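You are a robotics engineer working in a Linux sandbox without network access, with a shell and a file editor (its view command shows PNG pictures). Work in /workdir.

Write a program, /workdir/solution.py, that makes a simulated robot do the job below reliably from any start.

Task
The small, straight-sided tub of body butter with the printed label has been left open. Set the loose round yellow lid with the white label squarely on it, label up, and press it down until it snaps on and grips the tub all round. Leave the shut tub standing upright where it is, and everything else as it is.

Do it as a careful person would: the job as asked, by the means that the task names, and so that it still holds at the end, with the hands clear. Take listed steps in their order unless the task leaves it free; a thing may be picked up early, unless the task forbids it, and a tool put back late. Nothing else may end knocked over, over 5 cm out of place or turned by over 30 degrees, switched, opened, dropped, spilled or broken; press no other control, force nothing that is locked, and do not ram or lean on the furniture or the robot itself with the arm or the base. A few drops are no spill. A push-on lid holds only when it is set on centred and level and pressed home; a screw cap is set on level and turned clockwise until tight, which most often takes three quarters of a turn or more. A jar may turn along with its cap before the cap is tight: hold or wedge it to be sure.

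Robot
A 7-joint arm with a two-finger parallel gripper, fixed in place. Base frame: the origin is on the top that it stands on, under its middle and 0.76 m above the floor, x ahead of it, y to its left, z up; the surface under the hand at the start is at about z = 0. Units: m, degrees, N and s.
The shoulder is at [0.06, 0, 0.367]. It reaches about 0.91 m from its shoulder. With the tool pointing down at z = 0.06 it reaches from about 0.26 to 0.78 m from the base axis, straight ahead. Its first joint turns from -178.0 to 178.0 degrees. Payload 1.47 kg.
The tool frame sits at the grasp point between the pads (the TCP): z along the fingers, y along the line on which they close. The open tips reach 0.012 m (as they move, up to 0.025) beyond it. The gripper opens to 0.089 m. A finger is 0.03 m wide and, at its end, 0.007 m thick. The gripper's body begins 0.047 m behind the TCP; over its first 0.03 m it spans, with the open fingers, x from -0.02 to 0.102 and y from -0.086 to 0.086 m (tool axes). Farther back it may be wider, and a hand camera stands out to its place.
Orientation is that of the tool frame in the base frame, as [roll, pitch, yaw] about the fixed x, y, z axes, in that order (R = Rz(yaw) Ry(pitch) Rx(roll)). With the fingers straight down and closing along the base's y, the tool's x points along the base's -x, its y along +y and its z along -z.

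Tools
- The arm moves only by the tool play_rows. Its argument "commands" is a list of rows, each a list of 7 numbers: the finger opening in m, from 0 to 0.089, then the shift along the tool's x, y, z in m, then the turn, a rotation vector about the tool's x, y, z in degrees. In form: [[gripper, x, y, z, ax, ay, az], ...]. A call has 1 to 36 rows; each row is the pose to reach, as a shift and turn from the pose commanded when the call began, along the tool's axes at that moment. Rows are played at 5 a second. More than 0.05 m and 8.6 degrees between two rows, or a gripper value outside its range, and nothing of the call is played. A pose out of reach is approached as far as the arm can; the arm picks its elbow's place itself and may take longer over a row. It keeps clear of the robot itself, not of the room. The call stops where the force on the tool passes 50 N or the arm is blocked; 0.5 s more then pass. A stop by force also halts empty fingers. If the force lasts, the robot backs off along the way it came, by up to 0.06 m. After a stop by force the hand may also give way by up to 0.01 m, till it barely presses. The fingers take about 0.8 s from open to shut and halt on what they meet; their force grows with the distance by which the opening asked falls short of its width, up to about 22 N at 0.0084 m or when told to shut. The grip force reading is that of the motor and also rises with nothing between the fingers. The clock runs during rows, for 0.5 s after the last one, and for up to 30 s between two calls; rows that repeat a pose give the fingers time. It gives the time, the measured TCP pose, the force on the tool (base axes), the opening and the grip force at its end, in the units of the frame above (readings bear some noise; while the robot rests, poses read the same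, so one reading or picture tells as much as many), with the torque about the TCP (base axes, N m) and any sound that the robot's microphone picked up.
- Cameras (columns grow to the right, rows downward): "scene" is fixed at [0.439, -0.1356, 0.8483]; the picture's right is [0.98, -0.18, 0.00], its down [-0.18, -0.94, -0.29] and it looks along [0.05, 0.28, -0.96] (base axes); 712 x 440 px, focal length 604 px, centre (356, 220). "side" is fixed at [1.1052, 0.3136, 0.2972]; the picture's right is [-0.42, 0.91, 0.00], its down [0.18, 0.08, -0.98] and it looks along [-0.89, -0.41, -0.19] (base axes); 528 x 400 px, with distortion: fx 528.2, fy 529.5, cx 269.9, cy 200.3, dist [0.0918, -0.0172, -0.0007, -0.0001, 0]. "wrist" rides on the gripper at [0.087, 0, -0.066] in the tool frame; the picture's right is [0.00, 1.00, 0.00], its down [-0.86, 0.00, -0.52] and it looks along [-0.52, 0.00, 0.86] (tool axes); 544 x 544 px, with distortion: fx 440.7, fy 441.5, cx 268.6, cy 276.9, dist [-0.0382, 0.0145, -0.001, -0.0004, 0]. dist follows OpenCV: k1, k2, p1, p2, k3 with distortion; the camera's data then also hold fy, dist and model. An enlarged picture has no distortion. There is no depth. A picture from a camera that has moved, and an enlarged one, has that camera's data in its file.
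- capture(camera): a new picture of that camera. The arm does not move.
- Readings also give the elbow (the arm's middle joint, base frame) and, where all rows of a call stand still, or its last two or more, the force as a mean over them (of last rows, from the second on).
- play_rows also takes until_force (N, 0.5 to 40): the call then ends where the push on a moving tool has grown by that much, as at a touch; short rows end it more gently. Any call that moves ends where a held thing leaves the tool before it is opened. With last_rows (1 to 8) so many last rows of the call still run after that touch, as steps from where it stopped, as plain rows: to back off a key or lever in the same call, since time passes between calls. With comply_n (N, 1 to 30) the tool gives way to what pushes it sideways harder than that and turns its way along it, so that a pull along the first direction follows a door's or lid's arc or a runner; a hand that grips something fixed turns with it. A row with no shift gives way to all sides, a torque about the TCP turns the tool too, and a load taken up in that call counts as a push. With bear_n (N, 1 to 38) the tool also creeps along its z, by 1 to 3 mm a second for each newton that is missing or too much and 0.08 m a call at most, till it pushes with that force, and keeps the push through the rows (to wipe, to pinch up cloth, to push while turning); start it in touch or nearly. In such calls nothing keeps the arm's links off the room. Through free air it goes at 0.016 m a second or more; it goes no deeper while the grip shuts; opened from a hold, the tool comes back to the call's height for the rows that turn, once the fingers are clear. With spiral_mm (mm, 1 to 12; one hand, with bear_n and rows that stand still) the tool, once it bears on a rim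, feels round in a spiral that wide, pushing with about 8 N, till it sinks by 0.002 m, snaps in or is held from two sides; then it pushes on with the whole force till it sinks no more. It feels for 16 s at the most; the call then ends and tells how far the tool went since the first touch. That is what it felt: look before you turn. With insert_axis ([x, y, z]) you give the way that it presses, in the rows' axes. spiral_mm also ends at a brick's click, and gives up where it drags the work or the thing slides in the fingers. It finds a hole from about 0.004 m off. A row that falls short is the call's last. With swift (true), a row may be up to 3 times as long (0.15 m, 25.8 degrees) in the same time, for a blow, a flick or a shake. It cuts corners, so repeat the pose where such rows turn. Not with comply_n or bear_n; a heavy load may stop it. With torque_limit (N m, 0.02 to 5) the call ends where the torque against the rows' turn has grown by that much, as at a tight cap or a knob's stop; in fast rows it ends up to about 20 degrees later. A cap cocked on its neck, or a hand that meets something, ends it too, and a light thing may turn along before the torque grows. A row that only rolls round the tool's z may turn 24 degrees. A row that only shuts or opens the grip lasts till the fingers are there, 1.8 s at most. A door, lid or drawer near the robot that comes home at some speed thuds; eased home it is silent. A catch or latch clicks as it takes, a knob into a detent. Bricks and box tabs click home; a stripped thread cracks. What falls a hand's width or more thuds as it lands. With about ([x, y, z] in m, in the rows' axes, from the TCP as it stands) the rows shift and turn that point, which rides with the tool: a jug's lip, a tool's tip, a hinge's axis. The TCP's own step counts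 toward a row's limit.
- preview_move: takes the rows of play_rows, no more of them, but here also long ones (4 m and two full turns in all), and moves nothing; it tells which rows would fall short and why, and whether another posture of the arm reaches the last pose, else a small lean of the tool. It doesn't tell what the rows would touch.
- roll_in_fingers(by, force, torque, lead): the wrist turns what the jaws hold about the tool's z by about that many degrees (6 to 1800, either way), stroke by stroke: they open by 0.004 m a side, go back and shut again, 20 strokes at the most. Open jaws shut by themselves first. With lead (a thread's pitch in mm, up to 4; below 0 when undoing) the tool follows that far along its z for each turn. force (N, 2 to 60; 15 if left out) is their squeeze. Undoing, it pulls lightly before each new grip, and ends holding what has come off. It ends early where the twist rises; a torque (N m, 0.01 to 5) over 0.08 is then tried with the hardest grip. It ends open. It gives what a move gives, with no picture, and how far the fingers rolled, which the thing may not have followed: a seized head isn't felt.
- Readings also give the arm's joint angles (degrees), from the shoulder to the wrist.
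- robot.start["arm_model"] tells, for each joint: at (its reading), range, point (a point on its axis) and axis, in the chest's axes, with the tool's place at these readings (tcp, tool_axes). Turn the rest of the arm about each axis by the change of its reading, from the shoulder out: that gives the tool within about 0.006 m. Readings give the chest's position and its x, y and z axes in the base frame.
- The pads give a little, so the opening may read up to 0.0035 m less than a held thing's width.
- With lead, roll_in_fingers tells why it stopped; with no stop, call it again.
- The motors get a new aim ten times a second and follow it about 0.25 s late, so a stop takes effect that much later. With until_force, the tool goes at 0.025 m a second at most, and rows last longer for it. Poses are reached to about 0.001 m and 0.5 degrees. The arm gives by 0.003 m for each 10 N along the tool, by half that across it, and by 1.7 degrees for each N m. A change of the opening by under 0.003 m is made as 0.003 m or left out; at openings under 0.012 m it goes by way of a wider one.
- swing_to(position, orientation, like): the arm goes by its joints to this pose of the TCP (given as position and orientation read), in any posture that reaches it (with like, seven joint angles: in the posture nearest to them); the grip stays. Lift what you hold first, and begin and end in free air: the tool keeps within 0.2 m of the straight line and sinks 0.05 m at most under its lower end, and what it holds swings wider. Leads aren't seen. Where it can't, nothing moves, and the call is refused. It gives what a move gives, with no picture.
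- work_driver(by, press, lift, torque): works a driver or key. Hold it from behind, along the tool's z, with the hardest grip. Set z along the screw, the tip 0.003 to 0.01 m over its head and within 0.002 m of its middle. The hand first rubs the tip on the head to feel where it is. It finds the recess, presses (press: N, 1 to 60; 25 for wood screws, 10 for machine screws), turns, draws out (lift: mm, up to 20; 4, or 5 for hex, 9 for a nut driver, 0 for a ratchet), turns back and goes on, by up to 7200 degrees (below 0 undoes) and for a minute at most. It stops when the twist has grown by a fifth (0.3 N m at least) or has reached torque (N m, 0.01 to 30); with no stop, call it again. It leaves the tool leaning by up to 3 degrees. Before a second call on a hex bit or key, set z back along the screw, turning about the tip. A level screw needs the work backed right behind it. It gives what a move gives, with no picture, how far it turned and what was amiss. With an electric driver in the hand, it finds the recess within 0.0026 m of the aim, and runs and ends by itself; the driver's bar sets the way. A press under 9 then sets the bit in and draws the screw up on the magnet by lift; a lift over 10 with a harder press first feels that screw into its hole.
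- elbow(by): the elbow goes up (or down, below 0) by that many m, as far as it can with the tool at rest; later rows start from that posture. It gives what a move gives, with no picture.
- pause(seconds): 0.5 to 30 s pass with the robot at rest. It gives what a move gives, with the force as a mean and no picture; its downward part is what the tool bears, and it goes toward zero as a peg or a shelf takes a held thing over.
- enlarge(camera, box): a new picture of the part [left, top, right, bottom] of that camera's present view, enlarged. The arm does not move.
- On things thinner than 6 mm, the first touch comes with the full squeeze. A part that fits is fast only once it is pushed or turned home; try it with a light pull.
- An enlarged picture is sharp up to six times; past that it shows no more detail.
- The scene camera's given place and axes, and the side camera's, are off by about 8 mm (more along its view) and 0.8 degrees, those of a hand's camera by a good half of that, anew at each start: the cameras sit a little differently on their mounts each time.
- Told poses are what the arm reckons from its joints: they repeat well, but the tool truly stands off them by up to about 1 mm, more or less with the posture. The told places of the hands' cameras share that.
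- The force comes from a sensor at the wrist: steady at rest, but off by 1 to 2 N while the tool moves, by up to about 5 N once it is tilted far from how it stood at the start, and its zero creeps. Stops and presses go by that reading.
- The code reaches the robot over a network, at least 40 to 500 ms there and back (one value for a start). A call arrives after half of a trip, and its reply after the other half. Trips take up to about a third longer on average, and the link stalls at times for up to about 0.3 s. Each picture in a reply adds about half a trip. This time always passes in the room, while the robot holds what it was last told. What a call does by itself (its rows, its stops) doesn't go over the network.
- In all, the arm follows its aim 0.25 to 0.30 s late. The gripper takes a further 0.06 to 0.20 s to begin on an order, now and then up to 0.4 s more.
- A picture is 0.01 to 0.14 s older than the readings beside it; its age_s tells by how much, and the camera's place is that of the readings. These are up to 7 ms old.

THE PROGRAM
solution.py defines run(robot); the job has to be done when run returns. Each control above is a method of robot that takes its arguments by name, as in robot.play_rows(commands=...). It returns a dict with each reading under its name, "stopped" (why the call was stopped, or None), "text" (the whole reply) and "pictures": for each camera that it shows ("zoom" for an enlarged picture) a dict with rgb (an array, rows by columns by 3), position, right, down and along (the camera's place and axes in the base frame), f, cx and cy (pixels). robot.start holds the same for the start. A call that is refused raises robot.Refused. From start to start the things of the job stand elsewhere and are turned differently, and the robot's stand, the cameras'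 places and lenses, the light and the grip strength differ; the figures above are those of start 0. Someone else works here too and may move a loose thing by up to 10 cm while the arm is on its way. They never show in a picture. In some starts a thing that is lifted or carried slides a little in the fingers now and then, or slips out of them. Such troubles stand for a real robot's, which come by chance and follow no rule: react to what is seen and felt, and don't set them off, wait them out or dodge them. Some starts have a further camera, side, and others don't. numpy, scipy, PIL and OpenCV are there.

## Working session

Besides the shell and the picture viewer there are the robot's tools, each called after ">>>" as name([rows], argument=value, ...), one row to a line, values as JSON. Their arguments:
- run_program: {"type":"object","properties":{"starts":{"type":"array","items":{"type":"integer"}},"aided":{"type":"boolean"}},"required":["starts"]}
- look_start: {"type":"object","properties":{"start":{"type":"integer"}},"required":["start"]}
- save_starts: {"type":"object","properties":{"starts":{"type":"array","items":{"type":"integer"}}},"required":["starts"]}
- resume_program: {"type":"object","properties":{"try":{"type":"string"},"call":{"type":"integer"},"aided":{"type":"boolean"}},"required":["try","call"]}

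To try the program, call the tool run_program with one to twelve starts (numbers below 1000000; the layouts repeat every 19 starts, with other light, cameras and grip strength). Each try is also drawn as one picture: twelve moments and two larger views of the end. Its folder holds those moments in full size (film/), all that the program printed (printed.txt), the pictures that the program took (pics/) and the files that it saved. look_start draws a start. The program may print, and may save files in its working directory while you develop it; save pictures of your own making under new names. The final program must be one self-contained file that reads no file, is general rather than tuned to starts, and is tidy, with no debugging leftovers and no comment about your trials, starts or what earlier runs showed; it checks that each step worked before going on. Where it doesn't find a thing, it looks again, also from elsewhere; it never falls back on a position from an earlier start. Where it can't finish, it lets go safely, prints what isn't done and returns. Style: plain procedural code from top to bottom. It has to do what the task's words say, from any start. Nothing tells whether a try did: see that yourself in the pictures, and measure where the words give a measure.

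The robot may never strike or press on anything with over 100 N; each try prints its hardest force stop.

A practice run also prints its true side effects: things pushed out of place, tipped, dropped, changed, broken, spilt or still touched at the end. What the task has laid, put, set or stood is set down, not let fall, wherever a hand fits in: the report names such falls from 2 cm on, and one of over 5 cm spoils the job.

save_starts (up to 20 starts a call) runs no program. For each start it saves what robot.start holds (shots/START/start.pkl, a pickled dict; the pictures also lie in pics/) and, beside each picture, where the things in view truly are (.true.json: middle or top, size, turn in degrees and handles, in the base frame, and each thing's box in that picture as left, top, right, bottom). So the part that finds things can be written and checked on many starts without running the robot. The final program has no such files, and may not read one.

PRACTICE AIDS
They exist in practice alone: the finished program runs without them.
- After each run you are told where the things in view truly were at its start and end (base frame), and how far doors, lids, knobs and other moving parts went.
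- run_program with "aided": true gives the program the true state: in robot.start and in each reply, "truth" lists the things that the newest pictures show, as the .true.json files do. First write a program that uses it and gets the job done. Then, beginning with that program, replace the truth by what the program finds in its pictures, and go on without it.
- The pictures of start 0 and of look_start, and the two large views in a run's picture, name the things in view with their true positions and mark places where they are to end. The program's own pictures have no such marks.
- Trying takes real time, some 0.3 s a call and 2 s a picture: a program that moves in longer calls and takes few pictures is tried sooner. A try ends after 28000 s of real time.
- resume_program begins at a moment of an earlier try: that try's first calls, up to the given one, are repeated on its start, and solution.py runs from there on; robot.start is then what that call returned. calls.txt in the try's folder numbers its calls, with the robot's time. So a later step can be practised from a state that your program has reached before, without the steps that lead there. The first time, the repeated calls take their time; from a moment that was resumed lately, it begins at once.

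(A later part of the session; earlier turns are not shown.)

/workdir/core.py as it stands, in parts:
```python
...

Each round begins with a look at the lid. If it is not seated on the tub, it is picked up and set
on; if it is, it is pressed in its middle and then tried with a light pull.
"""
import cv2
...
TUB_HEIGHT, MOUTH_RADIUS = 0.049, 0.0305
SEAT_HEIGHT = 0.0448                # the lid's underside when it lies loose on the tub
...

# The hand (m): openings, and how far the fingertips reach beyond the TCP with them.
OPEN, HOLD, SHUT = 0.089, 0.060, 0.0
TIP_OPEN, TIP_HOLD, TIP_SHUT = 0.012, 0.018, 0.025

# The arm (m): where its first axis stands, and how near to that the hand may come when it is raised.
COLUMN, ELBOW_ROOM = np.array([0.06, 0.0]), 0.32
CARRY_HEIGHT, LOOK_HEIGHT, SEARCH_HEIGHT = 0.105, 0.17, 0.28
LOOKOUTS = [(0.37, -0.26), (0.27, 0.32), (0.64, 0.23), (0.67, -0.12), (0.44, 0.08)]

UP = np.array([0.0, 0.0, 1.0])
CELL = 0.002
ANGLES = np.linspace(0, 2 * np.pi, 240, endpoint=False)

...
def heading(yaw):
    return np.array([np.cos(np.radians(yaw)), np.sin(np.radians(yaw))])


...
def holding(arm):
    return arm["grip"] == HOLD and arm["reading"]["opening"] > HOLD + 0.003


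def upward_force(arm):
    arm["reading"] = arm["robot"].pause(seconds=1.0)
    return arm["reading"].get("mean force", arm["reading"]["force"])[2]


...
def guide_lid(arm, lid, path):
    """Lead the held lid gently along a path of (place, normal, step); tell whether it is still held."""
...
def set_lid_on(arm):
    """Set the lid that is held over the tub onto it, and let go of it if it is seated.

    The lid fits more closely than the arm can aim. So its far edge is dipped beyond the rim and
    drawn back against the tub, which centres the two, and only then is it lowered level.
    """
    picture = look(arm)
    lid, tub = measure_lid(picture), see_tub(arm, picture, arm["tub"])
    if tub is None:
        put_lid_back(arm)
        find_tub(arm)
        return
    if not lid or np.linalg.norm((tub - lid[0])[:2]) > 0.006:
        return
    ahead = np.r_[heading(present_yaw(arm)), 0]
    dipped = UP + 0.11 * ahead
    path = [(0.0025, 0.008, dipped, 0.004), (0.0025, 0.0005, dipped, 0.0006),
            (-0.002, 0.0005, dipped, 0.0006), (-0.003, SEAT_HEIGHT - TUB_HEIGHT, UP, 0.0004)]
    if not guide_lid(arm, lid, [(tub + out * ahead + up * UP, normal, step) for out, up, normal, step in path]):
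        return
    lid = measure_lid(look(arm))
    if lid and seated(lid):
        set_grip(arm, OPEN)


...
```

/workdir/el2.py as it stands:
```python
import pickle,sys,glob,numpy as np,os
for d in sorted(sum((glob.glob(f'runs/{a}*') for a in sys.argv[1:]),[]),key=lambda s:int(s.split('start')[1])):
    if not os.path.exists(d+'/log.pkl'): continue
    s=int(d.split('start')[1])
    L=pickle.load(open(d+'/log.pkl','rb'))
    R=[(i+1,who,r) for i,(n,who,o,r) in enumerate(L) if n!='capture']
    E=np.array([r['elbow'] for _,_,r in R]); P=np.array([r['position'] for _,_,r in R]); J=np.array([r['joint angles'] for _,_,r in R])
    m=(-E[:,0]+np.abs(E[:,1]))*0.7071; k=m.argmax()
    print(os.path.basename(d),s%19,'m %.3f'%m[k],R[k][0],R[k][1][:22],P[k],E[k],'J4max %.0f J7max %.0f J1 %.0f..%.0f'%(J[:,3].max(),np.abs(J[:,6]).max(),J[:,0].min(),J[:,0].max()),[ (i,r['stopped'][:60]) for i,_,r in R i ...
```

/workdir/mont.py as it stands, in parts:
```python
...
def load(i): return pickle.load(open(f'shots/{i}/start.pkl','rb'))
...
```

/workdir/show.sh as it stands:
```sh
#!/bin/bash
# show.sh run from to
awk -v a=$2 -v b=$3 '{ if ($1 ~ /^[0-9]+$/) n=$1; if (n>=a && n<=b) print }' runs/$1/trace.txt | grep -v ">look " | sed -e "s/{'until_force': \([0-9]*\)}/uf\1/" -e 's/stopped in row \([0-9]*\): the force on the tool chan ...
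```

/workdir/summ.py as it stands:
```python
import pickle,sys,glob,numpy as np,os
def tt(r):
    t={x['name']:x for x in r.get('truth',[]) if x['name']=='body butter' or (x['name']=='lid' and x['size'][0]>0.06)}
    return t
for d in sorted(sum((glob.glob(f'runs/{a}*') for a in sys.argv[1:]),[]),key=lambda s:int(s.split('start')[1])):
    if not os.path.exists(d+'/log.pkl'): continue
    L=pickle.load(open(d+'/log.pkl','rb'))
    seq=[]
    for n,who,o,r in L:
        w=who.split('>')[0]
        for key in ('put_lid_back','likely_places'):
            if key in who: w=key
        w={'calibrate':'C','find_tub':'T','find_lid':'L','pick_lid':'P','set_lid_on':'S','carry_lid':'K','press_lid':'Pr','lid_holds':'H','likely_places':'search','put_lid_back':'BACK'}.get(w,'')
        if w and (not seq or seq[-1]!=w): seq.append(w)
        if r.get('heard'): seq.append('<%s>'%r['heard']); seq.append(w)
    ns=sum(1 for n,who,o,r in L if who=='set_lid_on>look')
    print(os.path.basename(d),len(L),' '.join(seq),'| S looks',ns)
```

```bash
cd /workdir && cat exp3.py; cat devtail.py; cat runs/024_start1/printed.txt; ./show.sh 024_start1 76 92 220
```

```text
# ---- experiment: let the lid fall near the tub once
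_carry=carry_lid
def carry_lid(arm):
    if arm.get('dropped'): return _carry(arm)
    arm['dropped']=True
    key=int(abs(arm['robot'].start['pictures']['scene']['position'][0])*1e4)
    rng=np.random.default_rng(key)
    d=rng.uniform(0.01,0.06)
    way=arm['tub']-pose(arm)[0][:2]; way/=np.linalg.norm(way)
    travel(arm,arm['tub']-d*way,0.075,bearing(arm['tub']))
    set_grip(arm,OPEN)
    print('dropped at %.3f'%d,[(t['centre'],t['tilt']) for t in arm['reading'].get('truth',[]) if t['name']=='lid' and t['size'][0]>0.06])
    return False


# ---- development wrapper
import pickle as _pk, types as _ty
_LOG=[]
_F=open('trace.txt','w')
def _p(*a): print(*a,file=_F,flush=True)
def _tr(r): return ' '.join('%s%s/%s'%(t['name'][0],t['centre'],t['tilt']) for t in r.get('truth',[]) if t['name']=='body butter' or (t['name']=='lid' and t['size'][0]>0.06))
def _wrap(robot):
    w=_ty.SimpleNamespace(start=robot.start,Refused=robot.Refused)
    def mk(name):
        def f(**kw):
            r=getattr(robot,name)(**kw)
            import inspect
            who='>'.join(s.function for s in inspect.stack()[1:6][::-1] if s.function not in('play','run','_run','shut_tub','<listcomp>','<genexpr>','g') and not s.function.startswith('_'))
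            opts={k:v for k,v in kw.items() if k!='commands'}
            _LOG.append((name,who,opts,r))
            if name!='capture':
                _p('%3d'%len(_LOG),who,opts or '',*[r.get(k) for k in ('time','position','orientation','force','opening')],r.get('heard',''),(r.get('stopped') or '')[:70],_tr(r),' '.join(l for l in r['text'].split('\n') if 'short' in l))
            else: _p('%3d'%len(_LOG),who,kw['camera'],r.get('heard',''))
            return r
        return f
    for n in ('play_rows','capture','pause','preview_move','enlarge','elbow'): setattr(w,n,mk(n))
    return w
def _trace(name):
    fn=globals()[name]
    def g(*a,**k):
        o=fn(*a,**k)
        s=o
        if name=='measure_lid' and o: s='%s tilt %s'%(np.round(o[0]*1000,2),np.round(np.degrees(o[1][:2]),2))
        if name=='measure_tub' and o is not None: s=np.round(o*1000,2)
        if name=='calibrate': s=np.round(a[0]['camera error']*1000,1); _LOG[-1][3]['cal']=a[0]['camera error']
        if name=='grasp_yaws': s=np.round(o[:4])
        _p('       =',name,s)
        return o
    globals()[name]=g
for _n in ('measure_lid','measure_tub','calibrate','spot_lid','spot_tub','grasp_yaws'): _trace(_n)
_run=run
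def run(robot):
    try: _run(_wrap(robot))
    finally: _pk.dump(_LOG,open('log.pkl','wb'))
dropped at 0.043 [([0.589, 0.036, 0.032], 58)]
At a light pull the lid bears 1.4 N.
Done: the lid is snapped onto the tub.
 76 press_lid>go  146.1 [0.6091,0.0688,0.0989] [179.8,0.0,7.2] [0.3,0.3,-0.5] 0.0   b[0.613,0.069,0.025]/0 l[0.613,0.069,0.048]/0 
 77 press_lid>set_grip  148.2 [0.6092,0.0689,0.0987] [179.8,0.0,7.2] [0.2,0.3,-0.5] 0.0887   b[0.613,0.069,0.025]/0 l[0.613,0.069,0.048]/0 
       = lid [613.17  69.28  43.44] tilt [-0.01  0.05]
 79 lid_holds>straddle_lid>t>go  150.1 [0.6131,0.069,0.0939] [179.8,-0.1,7.2] [0.1,0.5,-0.1] 0.0887   b[0.613,0.069,0.025]/0 l[0.613,0.069,0.048]/0 
       = lid [613.22  69.18  43.24] tilt [0.01 0.04]
 81 lid_holds>straddle_lid>go uf4 152.7 [0.6131,0.0697,0.0767] [-179.7,0.1,7.2] [0.3,0.4,0.1] 0.0887   b[0.613,0.069,0.025]/0 l[0.613,0.069,0.048]/0 
 82 lid_holds>straddle_lid>go uf4 156.0 [0.6133,0.0686,0.0625] [179.9,0.0,7.2] [0.2,0.5,-0.5] 0.0887   b[0.613,0.069,0.025]/0 l[0.613,0.069,0.048]/0 
       = lid [613.38  69.14  43.39] tilt [0.02 0.03]
 84 lid_holds>upward_force {'seconds': 1.0} 158.2 [0.6133,0.0686,0.0625] [179.9,0.0,7.2] [0.2,0.5,-0.5] 0.0887   b[0.613,0.069,0.025]/0 l[0.613,0.069,0.048]/0 
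 85 lid_holds>set_grip  159.9 [0.6133,0.0686,0.0627] [179.9,0.0,7.2] [0.2,0.5,0.0] 0.0707   b[0.613,0.068,0.025]/0 l[0.613,0.068,0.048]/0 
 86 lid_holds>go  161.7 [0.6138,0.0688,0.0664] [179.9,0.0,7.2] [0.4,0.3,-1.9] 0.0707   b[0.613,0.069,0.028]/0 l[0.613,0.069,0.052]/0 
 87 lid_holds>upward_force {'seconds': 1.0} 163.5 [0.6138,0.0688,0.0664] [179.9,0.0,7.2] [0.4,0.3,-2.0] 0.0707   b[0.613,0.069,0.028]/0 l[0.613,0.069,0.052]/0 
 88 lid_holds>sink_to>go uf4 166.3 [0.6138,0.0691,0.0627] [179.9,0.0,7.2] [-0.2,0.0,2.3] 0.0707   b[0.613,0.069,0.025]/0 l[0.613,0.069,0.048]/0 
 89 lid_holds>set_grip  167.8 [0.613,0.0688,0.0618] [179.9,0.0,7.2] [0.2,0.4,-0.3] 0.0887   b[0.613,0.069,0.025]/0 l[0.613,0.069,0.048]/0 
 90 find_lid>t>rise_to>go  169.7 [0.6136,0.0685,0.1051] [179.9,0.0,7.2] [0.0,0.3,-0.3] 0.0887   b[0.613,0.069,0.025]/0 l[0.613,0.069,0.048]/0 
 91 find_lid>t>go  171.5 [0.6135,0.0699,0.1699] [179.9,0.0,7.2] [0.1,0.4,-0.2] 0.0887   b[0.613,0.069,0.025]/0 l[0.613,0.069,0.048]/0 
       = lid [613.64  69.31  43.55] tilt [-0.01  0.04]
```

```bash
cd /workdir && python - <<'E'
import pickle
L=pickle.load(open('runs/024_start1/log.pkl','rb'))
for n,w,o,r in L:
    if n=='pause': print([k for k in r], r['text'])
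E
cat > exp6.py <<'E'

# ---- experiment: the remembered place of the tub is made wrong once
_pick=pick_lid
def pick_lid(arm, lid):
    _pick(arm, lid)
    if holding(arm) and not arm.get('shifted'):
        arm['shifted']=True
        key=int(abs(arm['robot'].start['pictures']['scene']['position'][0])*1e4)
        rng=np.random.default_rng(key)
        d=rng.uniform(0.03,0.10); a=rng.uniform(0,360)
        arm['tub']=arm['tub']+d*heading(a)
        print('tub place off by %.3f at %.0f'%(d,a))
E
cat core.py exp6.py devtail.py > solution.py
```

```text
['stopped', 'text', 'time', 'position', 'orientation', 'force', 'mean force', 'ft_torque', 'opening', 'grasp_force', 'joint angles', 'elbow', 'chest position', 'chest axes', 'truth', 'pictures'] time: 158.2
position: [0.6133, 0.0686, 0.0625]
orientation: [179.9, 0.0, 7.2]
force: [0.2, 0.5, -0.5]
mean force: [0.2, 0.5, -0.5]
ft_torque: [-0.08, 0.02, 0.0]
opening: 0.0887
grasp_force: 0.0
joint angles: [-10.4, 42.7, 18.5, 105.7, -22.2, 35.1, 14.6]
elbow: [0.2949, -0.0259, 0.548]
chest position: [0.0001, -0.0001, 0.3671]
chest axes: [[1.0, 0.0, 0.0], [0.0, 1.0, 0.0], [0.0, 0.0, 1.0]]
['stopped', 'text', 'time', 'position', 'orientation', 'force', 'mean force', 'ft_torque', 'opening', 'grasp_force', 'joint angles', 'elbow', 'chest position', 'chest axes', 'truth', 'pictures'] time: 163.5
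position: [0.6138, 0.0688, 0.0664]
orientation: [179.9, 0.0, 7.2]
force: [0.4, 0.3, -2.0]
mean force: [0.39, 0.3, -1.94]
ft_torque: [-0.06, 0.06, -0.01]
opening: 0.0707
grasp_force: 27.9
joint angles: [-10.5, 42.3, 18.7, 105.7, -22.0, 35.6, 14.5]
elbow: [0.2932, -0.026, 0.5501]
chest position: [0.0001, -0.0001, 0.3671]
chest axes: [[1.0, 0.0, 0.0], [0.0, 1.0, 0.0], [0.0, 0.0, 1.0]]
```

>>> run_program(starts=[2,5,8,11,14], aided=true)

```text
start 2: the program ran to its end; ended at 132 s after 83 calls; force stops 0; side effects: none; picture: runs/025_start2/film.png
truly, at the start (base frame, m): body butter middle [0.612, 0.077, 0.025], turned 112.0 degrees; lid middle [0.55, -0.03, 0.005], turned 0.0 degrees; highlighter middle [0.3, 0.206, 0.008], turned 172.0 degrees; highlighter middle [0.274, 0.2, 0.008], turned 177.0 degrees; highlighter middle [0.248, 0.194, 0.008], turned -178.0 degrees; yellow highlighter cap middle [0.307, 0.251, 0.007], turned 172.0 degrees; pink highlighter cap middle [0.277, 0.246, 0.007], turned 177.0 degrees; green highlighter cap middle [0.247, 0.24, 0.007], turned -178.0 degrees; sponge middle [0.13, 0.12, 0.013]
truly, at the end (base frame, m): body butter middle [0.613, 0.076, 0.025], turned 112.0 degrees; lid middle [0.613, 0.076, 0.048], turned 19.0 degrees; crusted cream lip oil cap middle [0.765, 0.259, 0.008], turned 171.0 degrees; highlighter middle [0.3, 0.206, 0.008], turned 172.0 degrees; yellow highlighter cap middle [0.307, 0.251, 0.007], turned 172.0 degrees; highlighter middle [0.274, 0.2, 0.008], turned 177.0 degrees; pink highlighter cap middle [0.277, 0.246, 0.007], turned 177.0 degrees; highlighter middle [0.248, 0.194, 0.008], turned -178.0 degrees; white earphone case lid middle [0.325, 0.35, 0.021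], turned to -0.0 degrees (shut 0.0, open 115.0); white earphone case middle [0.325, 0.35, 0.007], turned 25.0 degrees; green highlighter cap middle [0.247, 0.24, 0.007], turned -178.0 degrees
truly, parts that move: white earphone case lid turns from 0 (shut) to 115 (open) degrees: -0 at the start, -0 to -0 on the way, -0 at the end
tub place off by 0.098 at 225
At a light pull the lid bears 1.9 N.
Done: the lid is snapped onto the tub.

start 5: the program ran to its end; ended at 148 s after 84 calls; force stops 0; side effects: none; picture: runs/025_start5/film.png
truly, at the start (base frame, m): body butter middle [0.569, 0.156, 0.025], turned -166.0 degrees; highlighter middle [0.25, 0.256, 0.008], turned 172.0 degrees; highlighter middle [0.224, 0.25, 0.008], turned 177.0 degrees; highlighter middle [0.198, 0.244, 0.008], turned -178.0 degrees; yellow highlighter cap middle [0.257, 0.301, 0.007], turned 172.0 degrees; lid middle [0.5, 0.02, 0.005], turned 0.0 degrees; pink highlighter cap middle [0.227, 0.296, 0.007], turned 177.0 degrees; green highlighter cap middle [0.197, 0.29, 0.007], turned -178.0 degrees; white earphone case lid middle [0.275, 0.4, 0.021], turned to -0.0 degrees (shut 0.0, open 115.0); sponge middle [0.08, 0.17, 0.013]; white earphone case middle [0.275, 0.4, 0.007], turned 25.0 degrees; small white dish middle [0.121, 0.33, 0.015], turned 0.0 degrees
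truly, at the end (base frame, m): body butter middle [0.569, 0.157, 0.025], turned -166.0 degrees; lid middle [0.569, 0.157, 0.048], turned 13.0 degrees; long red black-cap lip gloss cap middle [0.758, 0.315, 0.008], turned 173.0 degrees; crusted cream lip oil middle [0.719, 0.333, 0.008], turned 171.0 degrees; short pink black-cap lip gloss cap middle [0.772, 0.298, 0.008], turned 173.0 degrees; pink-cap lip gloss cap middle [0.79, 0.284, 0.007], turned 176.0 degrees; crusted white lip tint middle [0.738, 0.337, 0.006], turned 172.0 degrees; frosted-cap lip tint cap middle [0.808, 0.303, 0.009], turned 176.0 degrees; short pink black-cap lip gloss middle [0.775, 0.322, 0.008], turned 173.0 degrees; long red black-cap lip gloss middle [0.761, 0.34, 0.008], turned 173.0 degrees; pink-cap lip gloss middle [0.792, 0.312, 0.007], turned 176.0 degrees; frosted-cap lip tint middle [0.81, 0.327, 0.009], turned 176.0 degrees; black lipstick middle [0.865, 0.218, 0.01], turned -76.0 degrees; flower-cap lip gloss cap middle [0.877, 0.25, 0.007], turned 106.0 degrees; highlighter middle [0.25, 0.256, 0.008], turned 172.0 degrees; coral and pink lip tint middle [0.885, 0.27, 0.008], turned -71.0 degrees
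truly, parts that move: white earphone case lid turns from 0 (shut) to 115 (open) degrees: -0 at the start, -0 to -0 on the way, -0 at the end
tub place off by 0.039 at 291
At a light pull the lid bears 1.8 N.
Done: the lid is snapped onto the tub.

start 8: the program ran to its end; ended at 177 s after 84 calls; force stops 0; side effects: none; picture: runs/025_start8/film.png
truly, at the start (base frame, m): body butter middle [0.457, 0.115, 0.025], turned 44.0 degrees; yellow highlighter cap middle [0.257, 0.301, 0.007], turned 172.0 degrees; highlighter middle [0.25, 0.256, 0.008], turned 172.0 degrees; pink highlighter cap middle [0.227, 0.296, 0.007], turned 177.0 degrees; highlighter middle [0.224, 0.25, 0.008], turned 177.0 degrees; green highlighter cap middle [0.197, 0.29, 0.007], turned -178.0 degrees; highlighter middle [0.198, 0.244, 0.008], turned -178.0 degrees; white earphone case lid middle [0.275, 0.4, 0.021], turned to -0.0 degrees (shut 0.0, open 115.0); white earphone case middle [0.275, 0.4, 0.007], turned 25.0 degrees; glue bottle cap middle [0.193, 0.538, 0.164], turned 20.0 degrees; yellow duck figure middle [0.267, 0.488, 0.028], turned 30.0 degrees; glue bottle middle [0.193, 0.538, 0.125], turned 20.0 degrees; sponge middle [0.08, 0.17, 0.013]; cream pot lid middle [0.193, 0.538, 0.075], turned 0.0 degrees; lilac pill case lid middle [0.272, 0.548, 0.062], turned to -0.0 degrees (shut 0.0, open 115.0); small white dish middle [0.08, 0.381, 0.015], turned 0.0 degrees
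truly, at the end (base frame, m): body butter middle [0.456, 0.115, 0.025], turned 44.0 degrees; lid middle [0.456, 0.115, 0.048], turned 73.0 degrees; highlighter middle [0.25, 0.256, 0.008], turned 172.0 degrees; highlighter middle [0.224, 0.25, 0.008], turned 177.0 degrees; yellow highlighter cap middle [0.257, 0.301, 0.007], turned 172.0 degrees; highlighter middle [0.198, 0.244, 0.008], turned -178.0 degrees; pink highlighter cap middle [0.227, 0.296, 0.007], turned 177.0 degrees; green highlighter cap middle [0.197, 0.29, 0.007], turned -178.0 degrees; white earphone case lid middle [0.275, 0.4, 0.021], turned to -0.0 degrees (shut 0.0, open 115.0); white earphone case middle [0.275, 0.4, 0.007], turned 25.0 degrees; sponge middle [0.08, 0.17, 0.013]; yellow duck figure middle [0.267, 0.488, 0.028], turned 30.0 degrees
truly, parts that move: white earphone case lid turns from 0 (shut) to 115 (open) degrees: -0 at the start, -0 to -0 on the way, -0 at the end; lilac pill case lid turns from 0 (shut) to 115 (open) degrees: -0 at the start, -0 to -0 on the way, -0 at the end
tub place off by 0.098 at 225
At a light pull the lid bears 1.8 N.
Done: the lid is snapped onto the tub.

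start 11: the program ran to its end; ended at 109 s after 67 calls; force stops 0; side effects: none; picture: runs/025_start11/film.png
truly, at the start (base frame, m): body butter middle [0.384, 0.111, 0.025], turned -38.0 degrees; lid middle [0.5, 0.02, 0.005], turned 0.0 degrees
truly, at the end (base frame, m): body butter middle [0.383, 0.112, 0.025], turned -38.0 degrees; lid middle [0.383, 0.112, 0.048], turned -2.0 degrees; highlighter middle [0.25, 0.256, 0.008], turned 172.0 degrees; highlighter middle [0.224, 0.25, 0.008], turned 177.0 degrees; highlighter middle [0.198, 0.244, 0.008], turned -178.0 degrees; yellow highlighter cap middle [0.257, 0.301, 0.007], turned 172.0 degrees; pink highlighter cap middle [0.227, 0.296, 0.007], turned 177.0 degrees; green highlighter cap middle [0.197, 0.29, 0.007], turned -178.0 degrees; white earphone case lid middle [0.275, 0.4, 0.021], turned to -0.0 degrees (shut 0.0, open 115.0); sponge middle [0.08, 0.17, 0.013]; white earphone case middle [0.275, 0.4, 0.007], turned 25.0 degrees; yellow duck figure middle [0.267, 0.488, 0.028], turned 30.0 degrees
truly, parts that move: white earphone case lid turns from 0 (shut) to 115 (open) degrees: -0 at the start, -0 to -0 on the way, -0 at the end; pink keepsake box lid turns from 0 (shut) to 115 (open) degrees: -0 at the start, -0 to -0 on the way, -0 at the end; lilac pill case lid turns from 0 (shut) to 115 (open) degrees: -0 at the start, -0 to -0 on the way, -0 at the end
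tub place off by 0.069 at 247
At a light pull the lid bears 1.8 N.
Done: the lid is snapped onto the tub.

start 14: the program ran to its end; ended at 232 s after 111 calls; force stops 0; side effects: none; picture: runs/025_start14/film.png
truly, at the start (base frame, m): body butter middle [0.557, 0.335, 0.025], turned -28.0 degrees; lid middle [0.55, 0.02, 0.005], turned 0.0 degrees; highlighter middle [0.3, 0.256, 0.008], turned 172.0 degrees; highlighter middle [0.274, 0.25, 0.008], turned 177.0 degrees; highlighter middle [0.248, 0.244, 0.008], turned -178.0 degrees
truly, at the end (base frame, m): body butter middle [0.556, 0.334, 0.025], turned -28.0 degrees; lid middle [0.556, 0.334, 0.048], turned 91.0 degrees; crusted cream lip oil cap middle [0.765, 0.309, 0.008], turned 171.0 degrees; crusted cream lip oil middle [0.769, 0.333, 0.008], turned 171.0 degrees; crusted white lip tint cap middle [0.784, 0.311, 0.006], turned 172.0 degrees; white earphone case lid middle [0.325, 0.4, 0.021], turned to -0.0 degrees (shut 0.0, open 115.0); crusted white lip tint middle [0.788, 0.337, 0.006], turned 172.0 degrees; white earphone case middle [0.325, 0.4, 0.007], turned 25.0 degrees; panda figure middle [0.413, 0.539, 0.039], turned 0.0 degrees; yellow highlighter cap middle [0.307, 0.301, 0.007], turned 172.0 degrees; long red black-cap lip gloss cap middle [0.808, 0.315, 0.008], turned 173.0 degrees; long red black-cap lip gloss middle [0.811, 0.34, 0.008], turned 173.0 degrees; short pink black-cap lip gloss cap middle [0.822, 0.298, 0.008], turned 173.0 degrees; short pink black-cap lip gloss middle [0.825, 0.322, 0.008], turned 173.0 degrees; highlighter middle [0.3, 0.256, 0.008], turned 172.0 degrees; yellow duck figure middle [0.317, 0.488, 0.028],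 turned 30.0 degrees
truly, parts that move: white earphone case lid turns from 0 (shut) to 115 (open) degrees: -0 at the start, -0 to -0 on the way, -0 at the end; lilac pill case lid turns from 0 (shut) to 115 (open) degrees: -0 at the start, -0 to -0 on the way, -0 at the end
tub place off by 0.078 at 221
At a light pull the lid bears 1.5 N.
Done: the lid is snapped onto the tub.
```

```bash
cd /workdir && python summ.py 025; python el2.py 025; ./show.sh 025_start14 26 85 190
```

```text
025_start2 83 C T L P K S BACK T S L P K S L Pr <snap> Pr H L | S looks 3
025_start5 84 C T L P K S BACK T S L P K S L Pr <snap> Pr H L | S looks 3
025_start8 84 C T L P K S BACK T S L P K S L Pr <snap> Pr H L | S looks 3
025_start11 67 C T L P K S K S L Pr <snap> Pr H L | S looks 3
025_start14 111 C T L P K L P L P K S BACK T S search S L P K S L Pr <snap> Pr H L | S looks 3
025_start2 2 m -0.004 1 <module> [ 0.4621 -0.0184  0.2808] [ 0.0629 -0.0571  0.659 ] J4max 135 J7max 172 J1 31..51 [(32, 'stopped in row 20: the held thing left the tool; the command')]
025_start5 5 m 0.060 1 <module> [0.3482 0.1393 0.2954] [ 0.007  -0.0912  0.6459] J4max 148 J7max 143 J1 17..49 []
025_start8 8 m -0.024 1 <module> [0.2901 0.2738 0.2334] [ 0.043  -0.0089  0.6641] J4max 157 J7max 131 J1 8..44 []
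025_start11 11 m 0.009 66 find_lid>travel>go [0.3834 0.112  0.1703] [0.055  0.0682 0.6571] J4max 163 J7max 156 J1 -57..-22 []
025_start14 14 m -0.002 1 <module> [0.4629 0.003  0.31  ] [0.054  0.051  0.6601] J4max 132 J7max 171 J1 117..175 [(26, 'stopped in row 9: the held thing left the tool; the commande'), (37, 'stopped in row 7: the held thing left the tool; the commande')]
 26 carry_lid>t>go  52.0 [0.5135,0.205,0.1053] [179.9,-0.1,33.0] [-0.3,-0.2,0.0] 0.06  stopped in row 9: the held thing left the tool; the commanded pose is  b[0.557,0.335,0.025]/0 l[0.514,0
 27 set_grip  53.7 [0.5135,0.205,0.1053] [179.9,-0.1,32.9] [-0.3,-0.3,0.1] 0.0888   b[0.557,0.335,0.025]/0 l[0.514,0.199,0.005]/0 
 28 find_lid>t>go  55.7 [0.5134,0.2049,0.1699] [-179.8,0.0,24.4] [0.0,-0.4,0.4] 0.0888   b[0.557,0.335,0.025]/0 l[0.514,0.199,0.005]/0 
       = lid [5.1408e+02 1.9934e+02 4.3000e-01] tilt [-0.03 -0.03]
       = grasp_yaws [-51. -66. -36.  69.]
 31 pick_lid>straddle_lid>t>go  60.2 [0.5143,0.1992,0.0904] [179.8,-0.1,-51.2] [-0.3,-0.1,0.4] 0.0888   b[0.557,0.335,0.025]/0 l[0.514,0.199,0.005]/0 
       = lid [5.1374e+02 1.9953e+02 6.0000e-02] tilt [0.08 0.02]
 33 pick_lid>pick_lid>straddle_lid>go uf4 65.1 [0.5139,0.1998,0.0342] [179.8,-0.1,-51.1] [-0.2,-0.2,0.5] 0.0888   b[0.557,0.335,0.025]/0 l[0.514,0.199,0.005]/0 
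 34 pick_lid>pick_lid>straddle_lid>go uf4 68.6 [0.5138,0.1993,0.0185] [-179.8,0.1,-51.6] [-0.1,-0.2,0.4] 0.0888   b[0.557,0.335,0.025]/0 l[0.514,0.199,0.005]/0 
       = lid [ 5.1367e+02  1.9941e+02 -6.0000e-02] tilt [ 0.11 -0.02]
 36 pick_lid>pick_lid>set_grip  71.2 [0.5137,0.1993,0.0189] [-179.9,0.1,-51.6] [-0.8,-0.3,1.8] 0.0708   b[0.557,0.335,0.025]/0 l[0.514,0.199,0.005]/0 
 37 pick_lid>pick_lid>rise_to>go  73.2 [0.513,0.1983,0.1042] [-179.8,0.1,-51.7] [0.1,-0.3,0.2] 0.06  stopped in row 7: the held thing left the tool; the commanded pose is  b[0.557,0.335,0.02
 38 set_grip  74.9 [0.5131,0.1984,0.1041] [-179.8,0.1,-51.6] [0.2,-0.3,0.2] 0.0888   b[0.557,0.335,0.025]/0 l[0.518,0.203,0.005]/0 
 39 find_lid>t>go  78.3 [0.5131,0.1981,0.17] [-180.0,-0.2,23.5] [0.0,-0.3,0.1] 0.0888   b[0.557,0.335,0.025]/0 l[0.518,0.203,0.005]/0 
       = lid [5.1761e+02 2.0256e+02 2.8000e-01] tilt [ 0.06 -0.06]
       = grasp_yaws [-51. -66. -36. -21.]
 42 pick_lid>straddle_lid>t>go  82.8 [0.5174,0.2031,0.0897] [179.7,0.2,-51.0] [-0.2,-0.3,0.2] 0.0888   b[0.557,0.335,0.025]/0 l[0.518,0.203,0.005]/0 
       = lid [5.1713e+02 2.0250e+02 3.0000e-02] tilt [0.07 0.02]
 44 pick_lid>pick_lid>straddle_lid>go uf4 87.5 [0.5166,0.2025,0.0343] [-180.0,-0.3,-51.0] [-0.1,-0.4,0.1] 0.0888   b[0.557,0.335,0.025]/0 l[0.518,0.203,0.005]/0 
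 45 pick_lid>pick_lid>straddle_lid>go uf4 91.0 [0.5177,0.2022,0.0194] [-179.9,0.4,-51.4] [-0.5,-0.4,0.2] 0.0888   b[0.557,0.335,0.025]/0 l[0.518,0.203,0.005]/0 
       = lid [ 5.1754e+02  2.0271e+02 -4.3000e-01] tilt [ 0.12 -0.02]
 47 pick_lid>pick_lid>set_grip  93.3 [0.5177,0.2022,0.0194] [-179.9,0.4,-51.4] [-0.6,-0.5,0.5] 0.0708   b[0.557,0.335,0.025]/0 l[0.518,0.202,0.005]/0 
 48 pick_lid>pick_lid>rise_to>go  95.9 [0.5175,0.2024,0.1047] [-179.9,0.4,-51.4] [-0.3,0.1,0.0] 0.0708   b[0.557,0.335,0.025]/0 l[0.518,0.203,0.09]/0 
 49 carry_lid>t>go  99.4 [0.5163,0.2057,0.1051] [179.9,0.1,33.1] [-0.1,-0.4,-0.1] 0.0708   b[0.557,0.335,0.025]/0 l[0.516,0.205,0.091]/0 
       = lid [515.85 205.08  85.91] tilt [-0.35 -0.05]
 51 carry_lid>guide_lid>go uf3 102.6 [0.5166,0.2054,0.0752] [179.9,0.1,33.1] [0.1,-0.4,-0.3] 0.0708   b[0.557,0.335,0.025]/0 l[0.517,0.205,0.06]/0 
 52 carry_lid>guide_lid>go uf3 107.4 [0.4984,0.285,0.0743] [180.0,0.7,33.1] [-0.2,-0.2,-0.2] 0.0708   b[0.557,0.335,0.025]/0 l[0.498,0.285,0.06]/0 
 53 carry_lid>guide_lid>go uf3 109.9 [0.4985,0.2835,0.1037] [-179.7,0.3,33.1] [0.1,-0.3,-0.4] 0.0708   b[0.557,0.335,0.025]/0 l[0.498,0.284,0.089]/0 
       = lid [498.13 283.26  84.06] tilt [ 0.06 -0.24]
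       = spot_tub []
       = tub None
 55 set_lid_on>put_lid_back>t>go  113.7 [0.5491,0.0204,0.1065] [179.7,-0.2,2.2] [0.1,0.1,0.0] 0.0708   b[0.557,0.335,0.025]/0 l[0.549,0.02,0.092]/1 
 56 set_lid_on>put_lid_back>sink_to>go uf12 121.1 [0.549,0.0208,0.0195] [179.8,-0.1,2.2] [-0.5,-0.5,3.0] 0.0708   b[0.557,0.335,0.025]/0 l[0.549,0.021,0.005]/0 
 57 set_lid_on>put_lid_back>set_grip  122.9 [0.5493,0.0209,0.0187] [179.8,-0.1,2.2] [0.0,-0.5,0.2] 0.0888   b[0.557,0.335,0.025]/0 l[0.549,0.021,0.005]/0 
 58 find_tub>t>rise_to>go  125.4 [0.5493,0.0208,0.105] [179.8,-0.1,2.2] [0.0,-0.4,0.1] 0.0888   b[0.557,0.335,0.025]/0 l[0.549,0.021,0.005]/0 
 59 set_lid_on>find_tub>t>go  128.7 [0.4975,0.2835,0.1701] [-180.0,0.1,33.1] [0.1,-0.2,-0.1] 0.0888   b[0.557,0.335,0.025]/0 l[0.549,0.021,0.005]/0 
       = spot_tub []
       = tub None
       = spot_tub []
       = spot_tub [array([0.544,0.33 ])]
 63 set_lid_on>find_tub>t>go  133.1 [0.5439,0.3294,0.1696] [-179.9,0.1,34.4] [-0.2,-0.2,0.3] 0.0888   b[0.557,0.335,0.025]/0 
       = spot_tub [array([0.556,0.338])]
       = tub [557.05 334.63  49.  ]
 65 find_lid>t>go  137.4 [0.5476,0.0209,0.1705] [-179.9,-0.4,2.4] [0.2,0.0,0.1] 0.0888   b[0.557,0.335,0.025]/0 l[0.549,0.021,0.005]/0 
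       = lid [5.4896e+02 2.0670e+01 3.2000e-01] tilt [-0.12  0.06]
       = grasp_yaws [  2. -13.  17. -28.]
 68 pick_lid>straddle_lid>t>go  140.5 [0.5492,0.0207,0.0897] [179.9,0.1,2.3] [0.0,-0.2,0.4] 0.0888   b[0.557,0.335,0.025]/0 l[0.549,0.021,0.005]/0 
       = lid [ 5.4903e+02  2.0530e+01 -1.3000e-01] tilt [ 0.05 -0.02]
 70 pick_lid>pick_lid>straddle_lid>go uf4 145.2 [0.5486,0.0208,0.0343] [179.9,0.1,2.3] [-0.1,-0.4,0.3] 0.0888   b[0.557,0.335,0.025]/0 l[0.549,0.021,0.005]/0 
 71 pick_lid>pick_lid>straddle_lid>go uf4 148.7 [0.5492,0.0203,0.0191] [179.9,0.1,2.3] [-0.4,-0.2,0.1] 0.0888   b[0.557,0.335,0.025]/0 l[0.549,0.021,0.005]/0 
       = lid [ 5.4885e+02  2.0710e+01 -8.0000e-02] tilt [ 0.05 -0.01]
 73 pick_lid>pick_lid>set_grip  151.1 [0.5492,0.0203,0.0193] [-179.7,-0.1,2.3] [-0.1,0.2,0.7] 0.0708   b[0.557,0.335,0.025]/0 l[0.549,0.02,0.005]/0 
 74 pick_lid>pick_lid>rise_to>go  153.6 [0.5494,0.0207,0.1044] [-179.7,-0.1,2.3] [-0.1,-0.3,-0.1] 0.0708   b[0.557,0.335,0.025]/0 l[0.549,0.021,0.09]/0 
 75 carry_lid>t>go  156.6 [0.5548,0.2547,0.1047] [179.9,0.3,34.3] [-0.1,0.0,-0.2] 0.0708   b[0.557,0.335,0.025]/0 l[0.554,0.254,0.09]/1 
       = lid [553.51 254.23  84.57] tilt [0.07 0.61]
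 77 carry_lid>guide_lid>go uf3 159.7 [0.554,0.254,0.076] [-179.8,0.0,34.3] [-0.2,-0.6,0.4] 0.0708   b[0.557,0.335,0.025]/0 l[0.554,0.254,0.062]/0 
 78 carry_lid>guide_lid>go uf3 164.4 [0.5588,0.3351,0.0761] [-179.5,-0.4,34.3] [-0.5,-0.1,0.5] 0.0708   b[0.557,0.335,0.025]/0 l[0.559,0.335,0.062]/0 
 79 carry_lid>guide_lid>go uf3 166.9 [0.5583,0.335,0.1045] [-179.8,0.0,34.3] [-0.4,-0.3,0.1] 0.0708   b[0.557,0.335,0.025]/0 l[0.558,0.335,0.09]/0 
       = lid [557.6  334.57  85.03] tilt [-0.05  0.16]
       = spot_tub []
       = tub [557.1  334.78  49.  ]
 81 set_lid_on>guide_lid>go uf3 170.5 [0.5618,0.3378,0.076] [-179.4,5.9,34.4] [-0.4,0.0,0.3] 0.0708   b[0.557,0.335,0.025]/0 l[0.56,0.337,0.062]/6 
 82 set_lid_on>guide_lid>go uf3 174.4 [0.5614,0.3375,0.0683] [-179.7,6.3,34.3] [-0.2,-0.2,0.0] 0.0708   b[0.557,0.335,0.025]/0 l[0.56,0.336,0.054]/6 
 83 set_lid_on>guide_lid>go uf3 177.2 [0.5582,0.3357,0.0697] [-179.7,6.3,34.3] [0.0,-0.1,0.1] 0.0708   b[0.556,0.335,0.025]/0 l[0.557,0.335,0.055]/6 
 84 set_lid_on>guide_lid>go uf3 181.9 [0.5547,0.3331,0.0645] [-179.6,0.3,34.1] [0.0,0.3,0.0] 0.0708   b[0.555,0.333,0.025]/0 l[0.555,0.333,0.05]/0 
       = lid [554.2  332.76  44.93] tilt [0.33 0.14]
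```

```bash
cd /workdir && cp core.py core_v5.py && python - <<'E'
s=open('core.py').read()
def rep(a,b):
    global s
    assert s.count(a)==1,a
    s=s.replace(a,b)
rep('''Each round begins with a look at the lid. If it is not seated on the tub, it is picked up and set
on; if it is, it is pressed in its middle and then tried with a light pull.
''','''The hand's camera is calibrated on the lid, and the tub is found. Then each round begins with a
look at the lid. If it is not seated on the tub, it is picked up and set on; if it is, it is
pressed in its middle and then tried with a light pull. The dict "arm" carries the robot, its
latest reading and where the things were last seen.
''')
rep('''# The hand (m): openings, and how far the fingertips reach beyond the TCP with them.
OPEN, HOLD, SHUT = 0.089, 0.060, 0.0
TIP_OPEN, TIP_HOLD, TIP_SHUT = 0.012, 0.018, 0.025
''','''# The hand (m): openings, and how far the fingertips reach beyond the TCP round the lid and shut.
OPEN, HOLD, SHUT = 0.089, 0.060, 0.0
TIP_HOLD, TIP_SHUT = 0.018, 0.025
''')
rep('''# The arm (m): where its first axis stands, and how near to that the hand may come when it is raised.
COLUMN, ELBOW_ROOM = np.array([0.06, 0.0]), 0.32
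CARRY_HEIGHT, LOOK_HEIGHT, SEARCH_HEIGHT = 0.105, 0.17, 0.28
LOOKOUTS = [(0.37, -0.26), (0.27, 0.32), (0.64, 0.23), (0.67, -0.12), (0.44, 0.08)]

UP = np.array([0.0, 0.0, 1.0])
CELL = 0.002
ANGLES''','''# The arm (m): where its first axis stands, and how near to that a raised hand may come.
COLUMN, ELBOW_ROOM = np.array([0.06, 0.0]), 0.32
CARRY_HEIGHT, LOOK_HEIGHT, SEARCH_HEIGHT = 0.105, 0.17, 0.28

# Places from which the hand's camera overlooks all that the arm reaches on the table.
LOOKOUTS = [(0.37, -0.26), (0.27, 0.32), (0.64, 0.23), (0.67, -0.12), (0.44, 0.08)]

UP = np.array([0.0, 0.0, 1.0])
CELL = 0.002                        # the grid of a top view
ANGLES''')
rep('''arm["reading"].get("mean force", arm["reading"]["force"])[2]''','''arm["reading"]["mean force"][2]''')
rep('''    path = [(0.0025, 0.008, dipped, 0.004), (0.0025, 0.0005, dipped, 0.0006),
            (-0.002, 0.0005, dipped, 0.0006), (-0.003, SEAT_HEIGHT - TUB_HEIGHT, UP, 0.0004)]
    if not guide_lid(arm, lid, [(tub + out * ahead + up * UP, normal, step) for out, up, normal, step in path]):
        return
''','''    path = [(tub + 0.0025 * ahead + 0.008 * UP, dipped, 0.004),
            (tub + 0.0025 * ahead + 0.0005 * UP, dipped, 0.0006),
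            (tub - 0.002 * ahead + 0.0005 * UP, dipped, 0.0006),
            (tub - 0.003 * ahead + (SEAT_HEIGHT - TUB_HEIGHT) * UP, UP, 0.0004)]
    if not guide_lid(arm, lid, path):
        return
''')
rep('''# Places from which the hand's camera overlooks all that the arm reaches on the table.
''','''# Places from which the hand's camera searches the table.
''')
open('core.py','w').write(s)
E
awk '{ if (length($0)>104) print FILENAME": "FNR": "length($0) }' core.py; wc -l core.py; python -m pyflakes core.py 2>&1 | head; python -c "import ast;ast.parse(open('core.py').read())"; cp core.py solution.py
```

```text
core.py: 140: 105
core.py: 220: 105
core.py: 239: 109
core.py: 252: 106
core.py: 284: 106
646 core.py
python3.13: No module named pyflakes
```

```bash
cd /workdir && python - <<'E'
import ast,re,collections
s=open('solution.py').read()
t=ast.parse(s)
names=collections.Counter(n.id for n in ast.walk(t) if isinstance(n,ast.Name) and isinstance(n.ctx,ast.Load))
defs=[n.name for n in t.body if isinstance(n,ast.FunctionDef)]+[m.id for n in t.body if isinstance(n,ast.Assign) for m in ast.walk(n) if isinstance(m,ast.Name) and isinstance(m.ctx,ast.Store)]
print('unused:',[d for d in defs if not names[d]])
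print([ (k,k%19) for k in range(200,212)])
E
```

```text
unused: ['run']
[(200, 10), (201, 11), (202, 12), (203, 13), (204, 14), (205, 15), (206, 16), (207, 17), (208, 18), (209, 0), (210, 1), (211, 2)]
```

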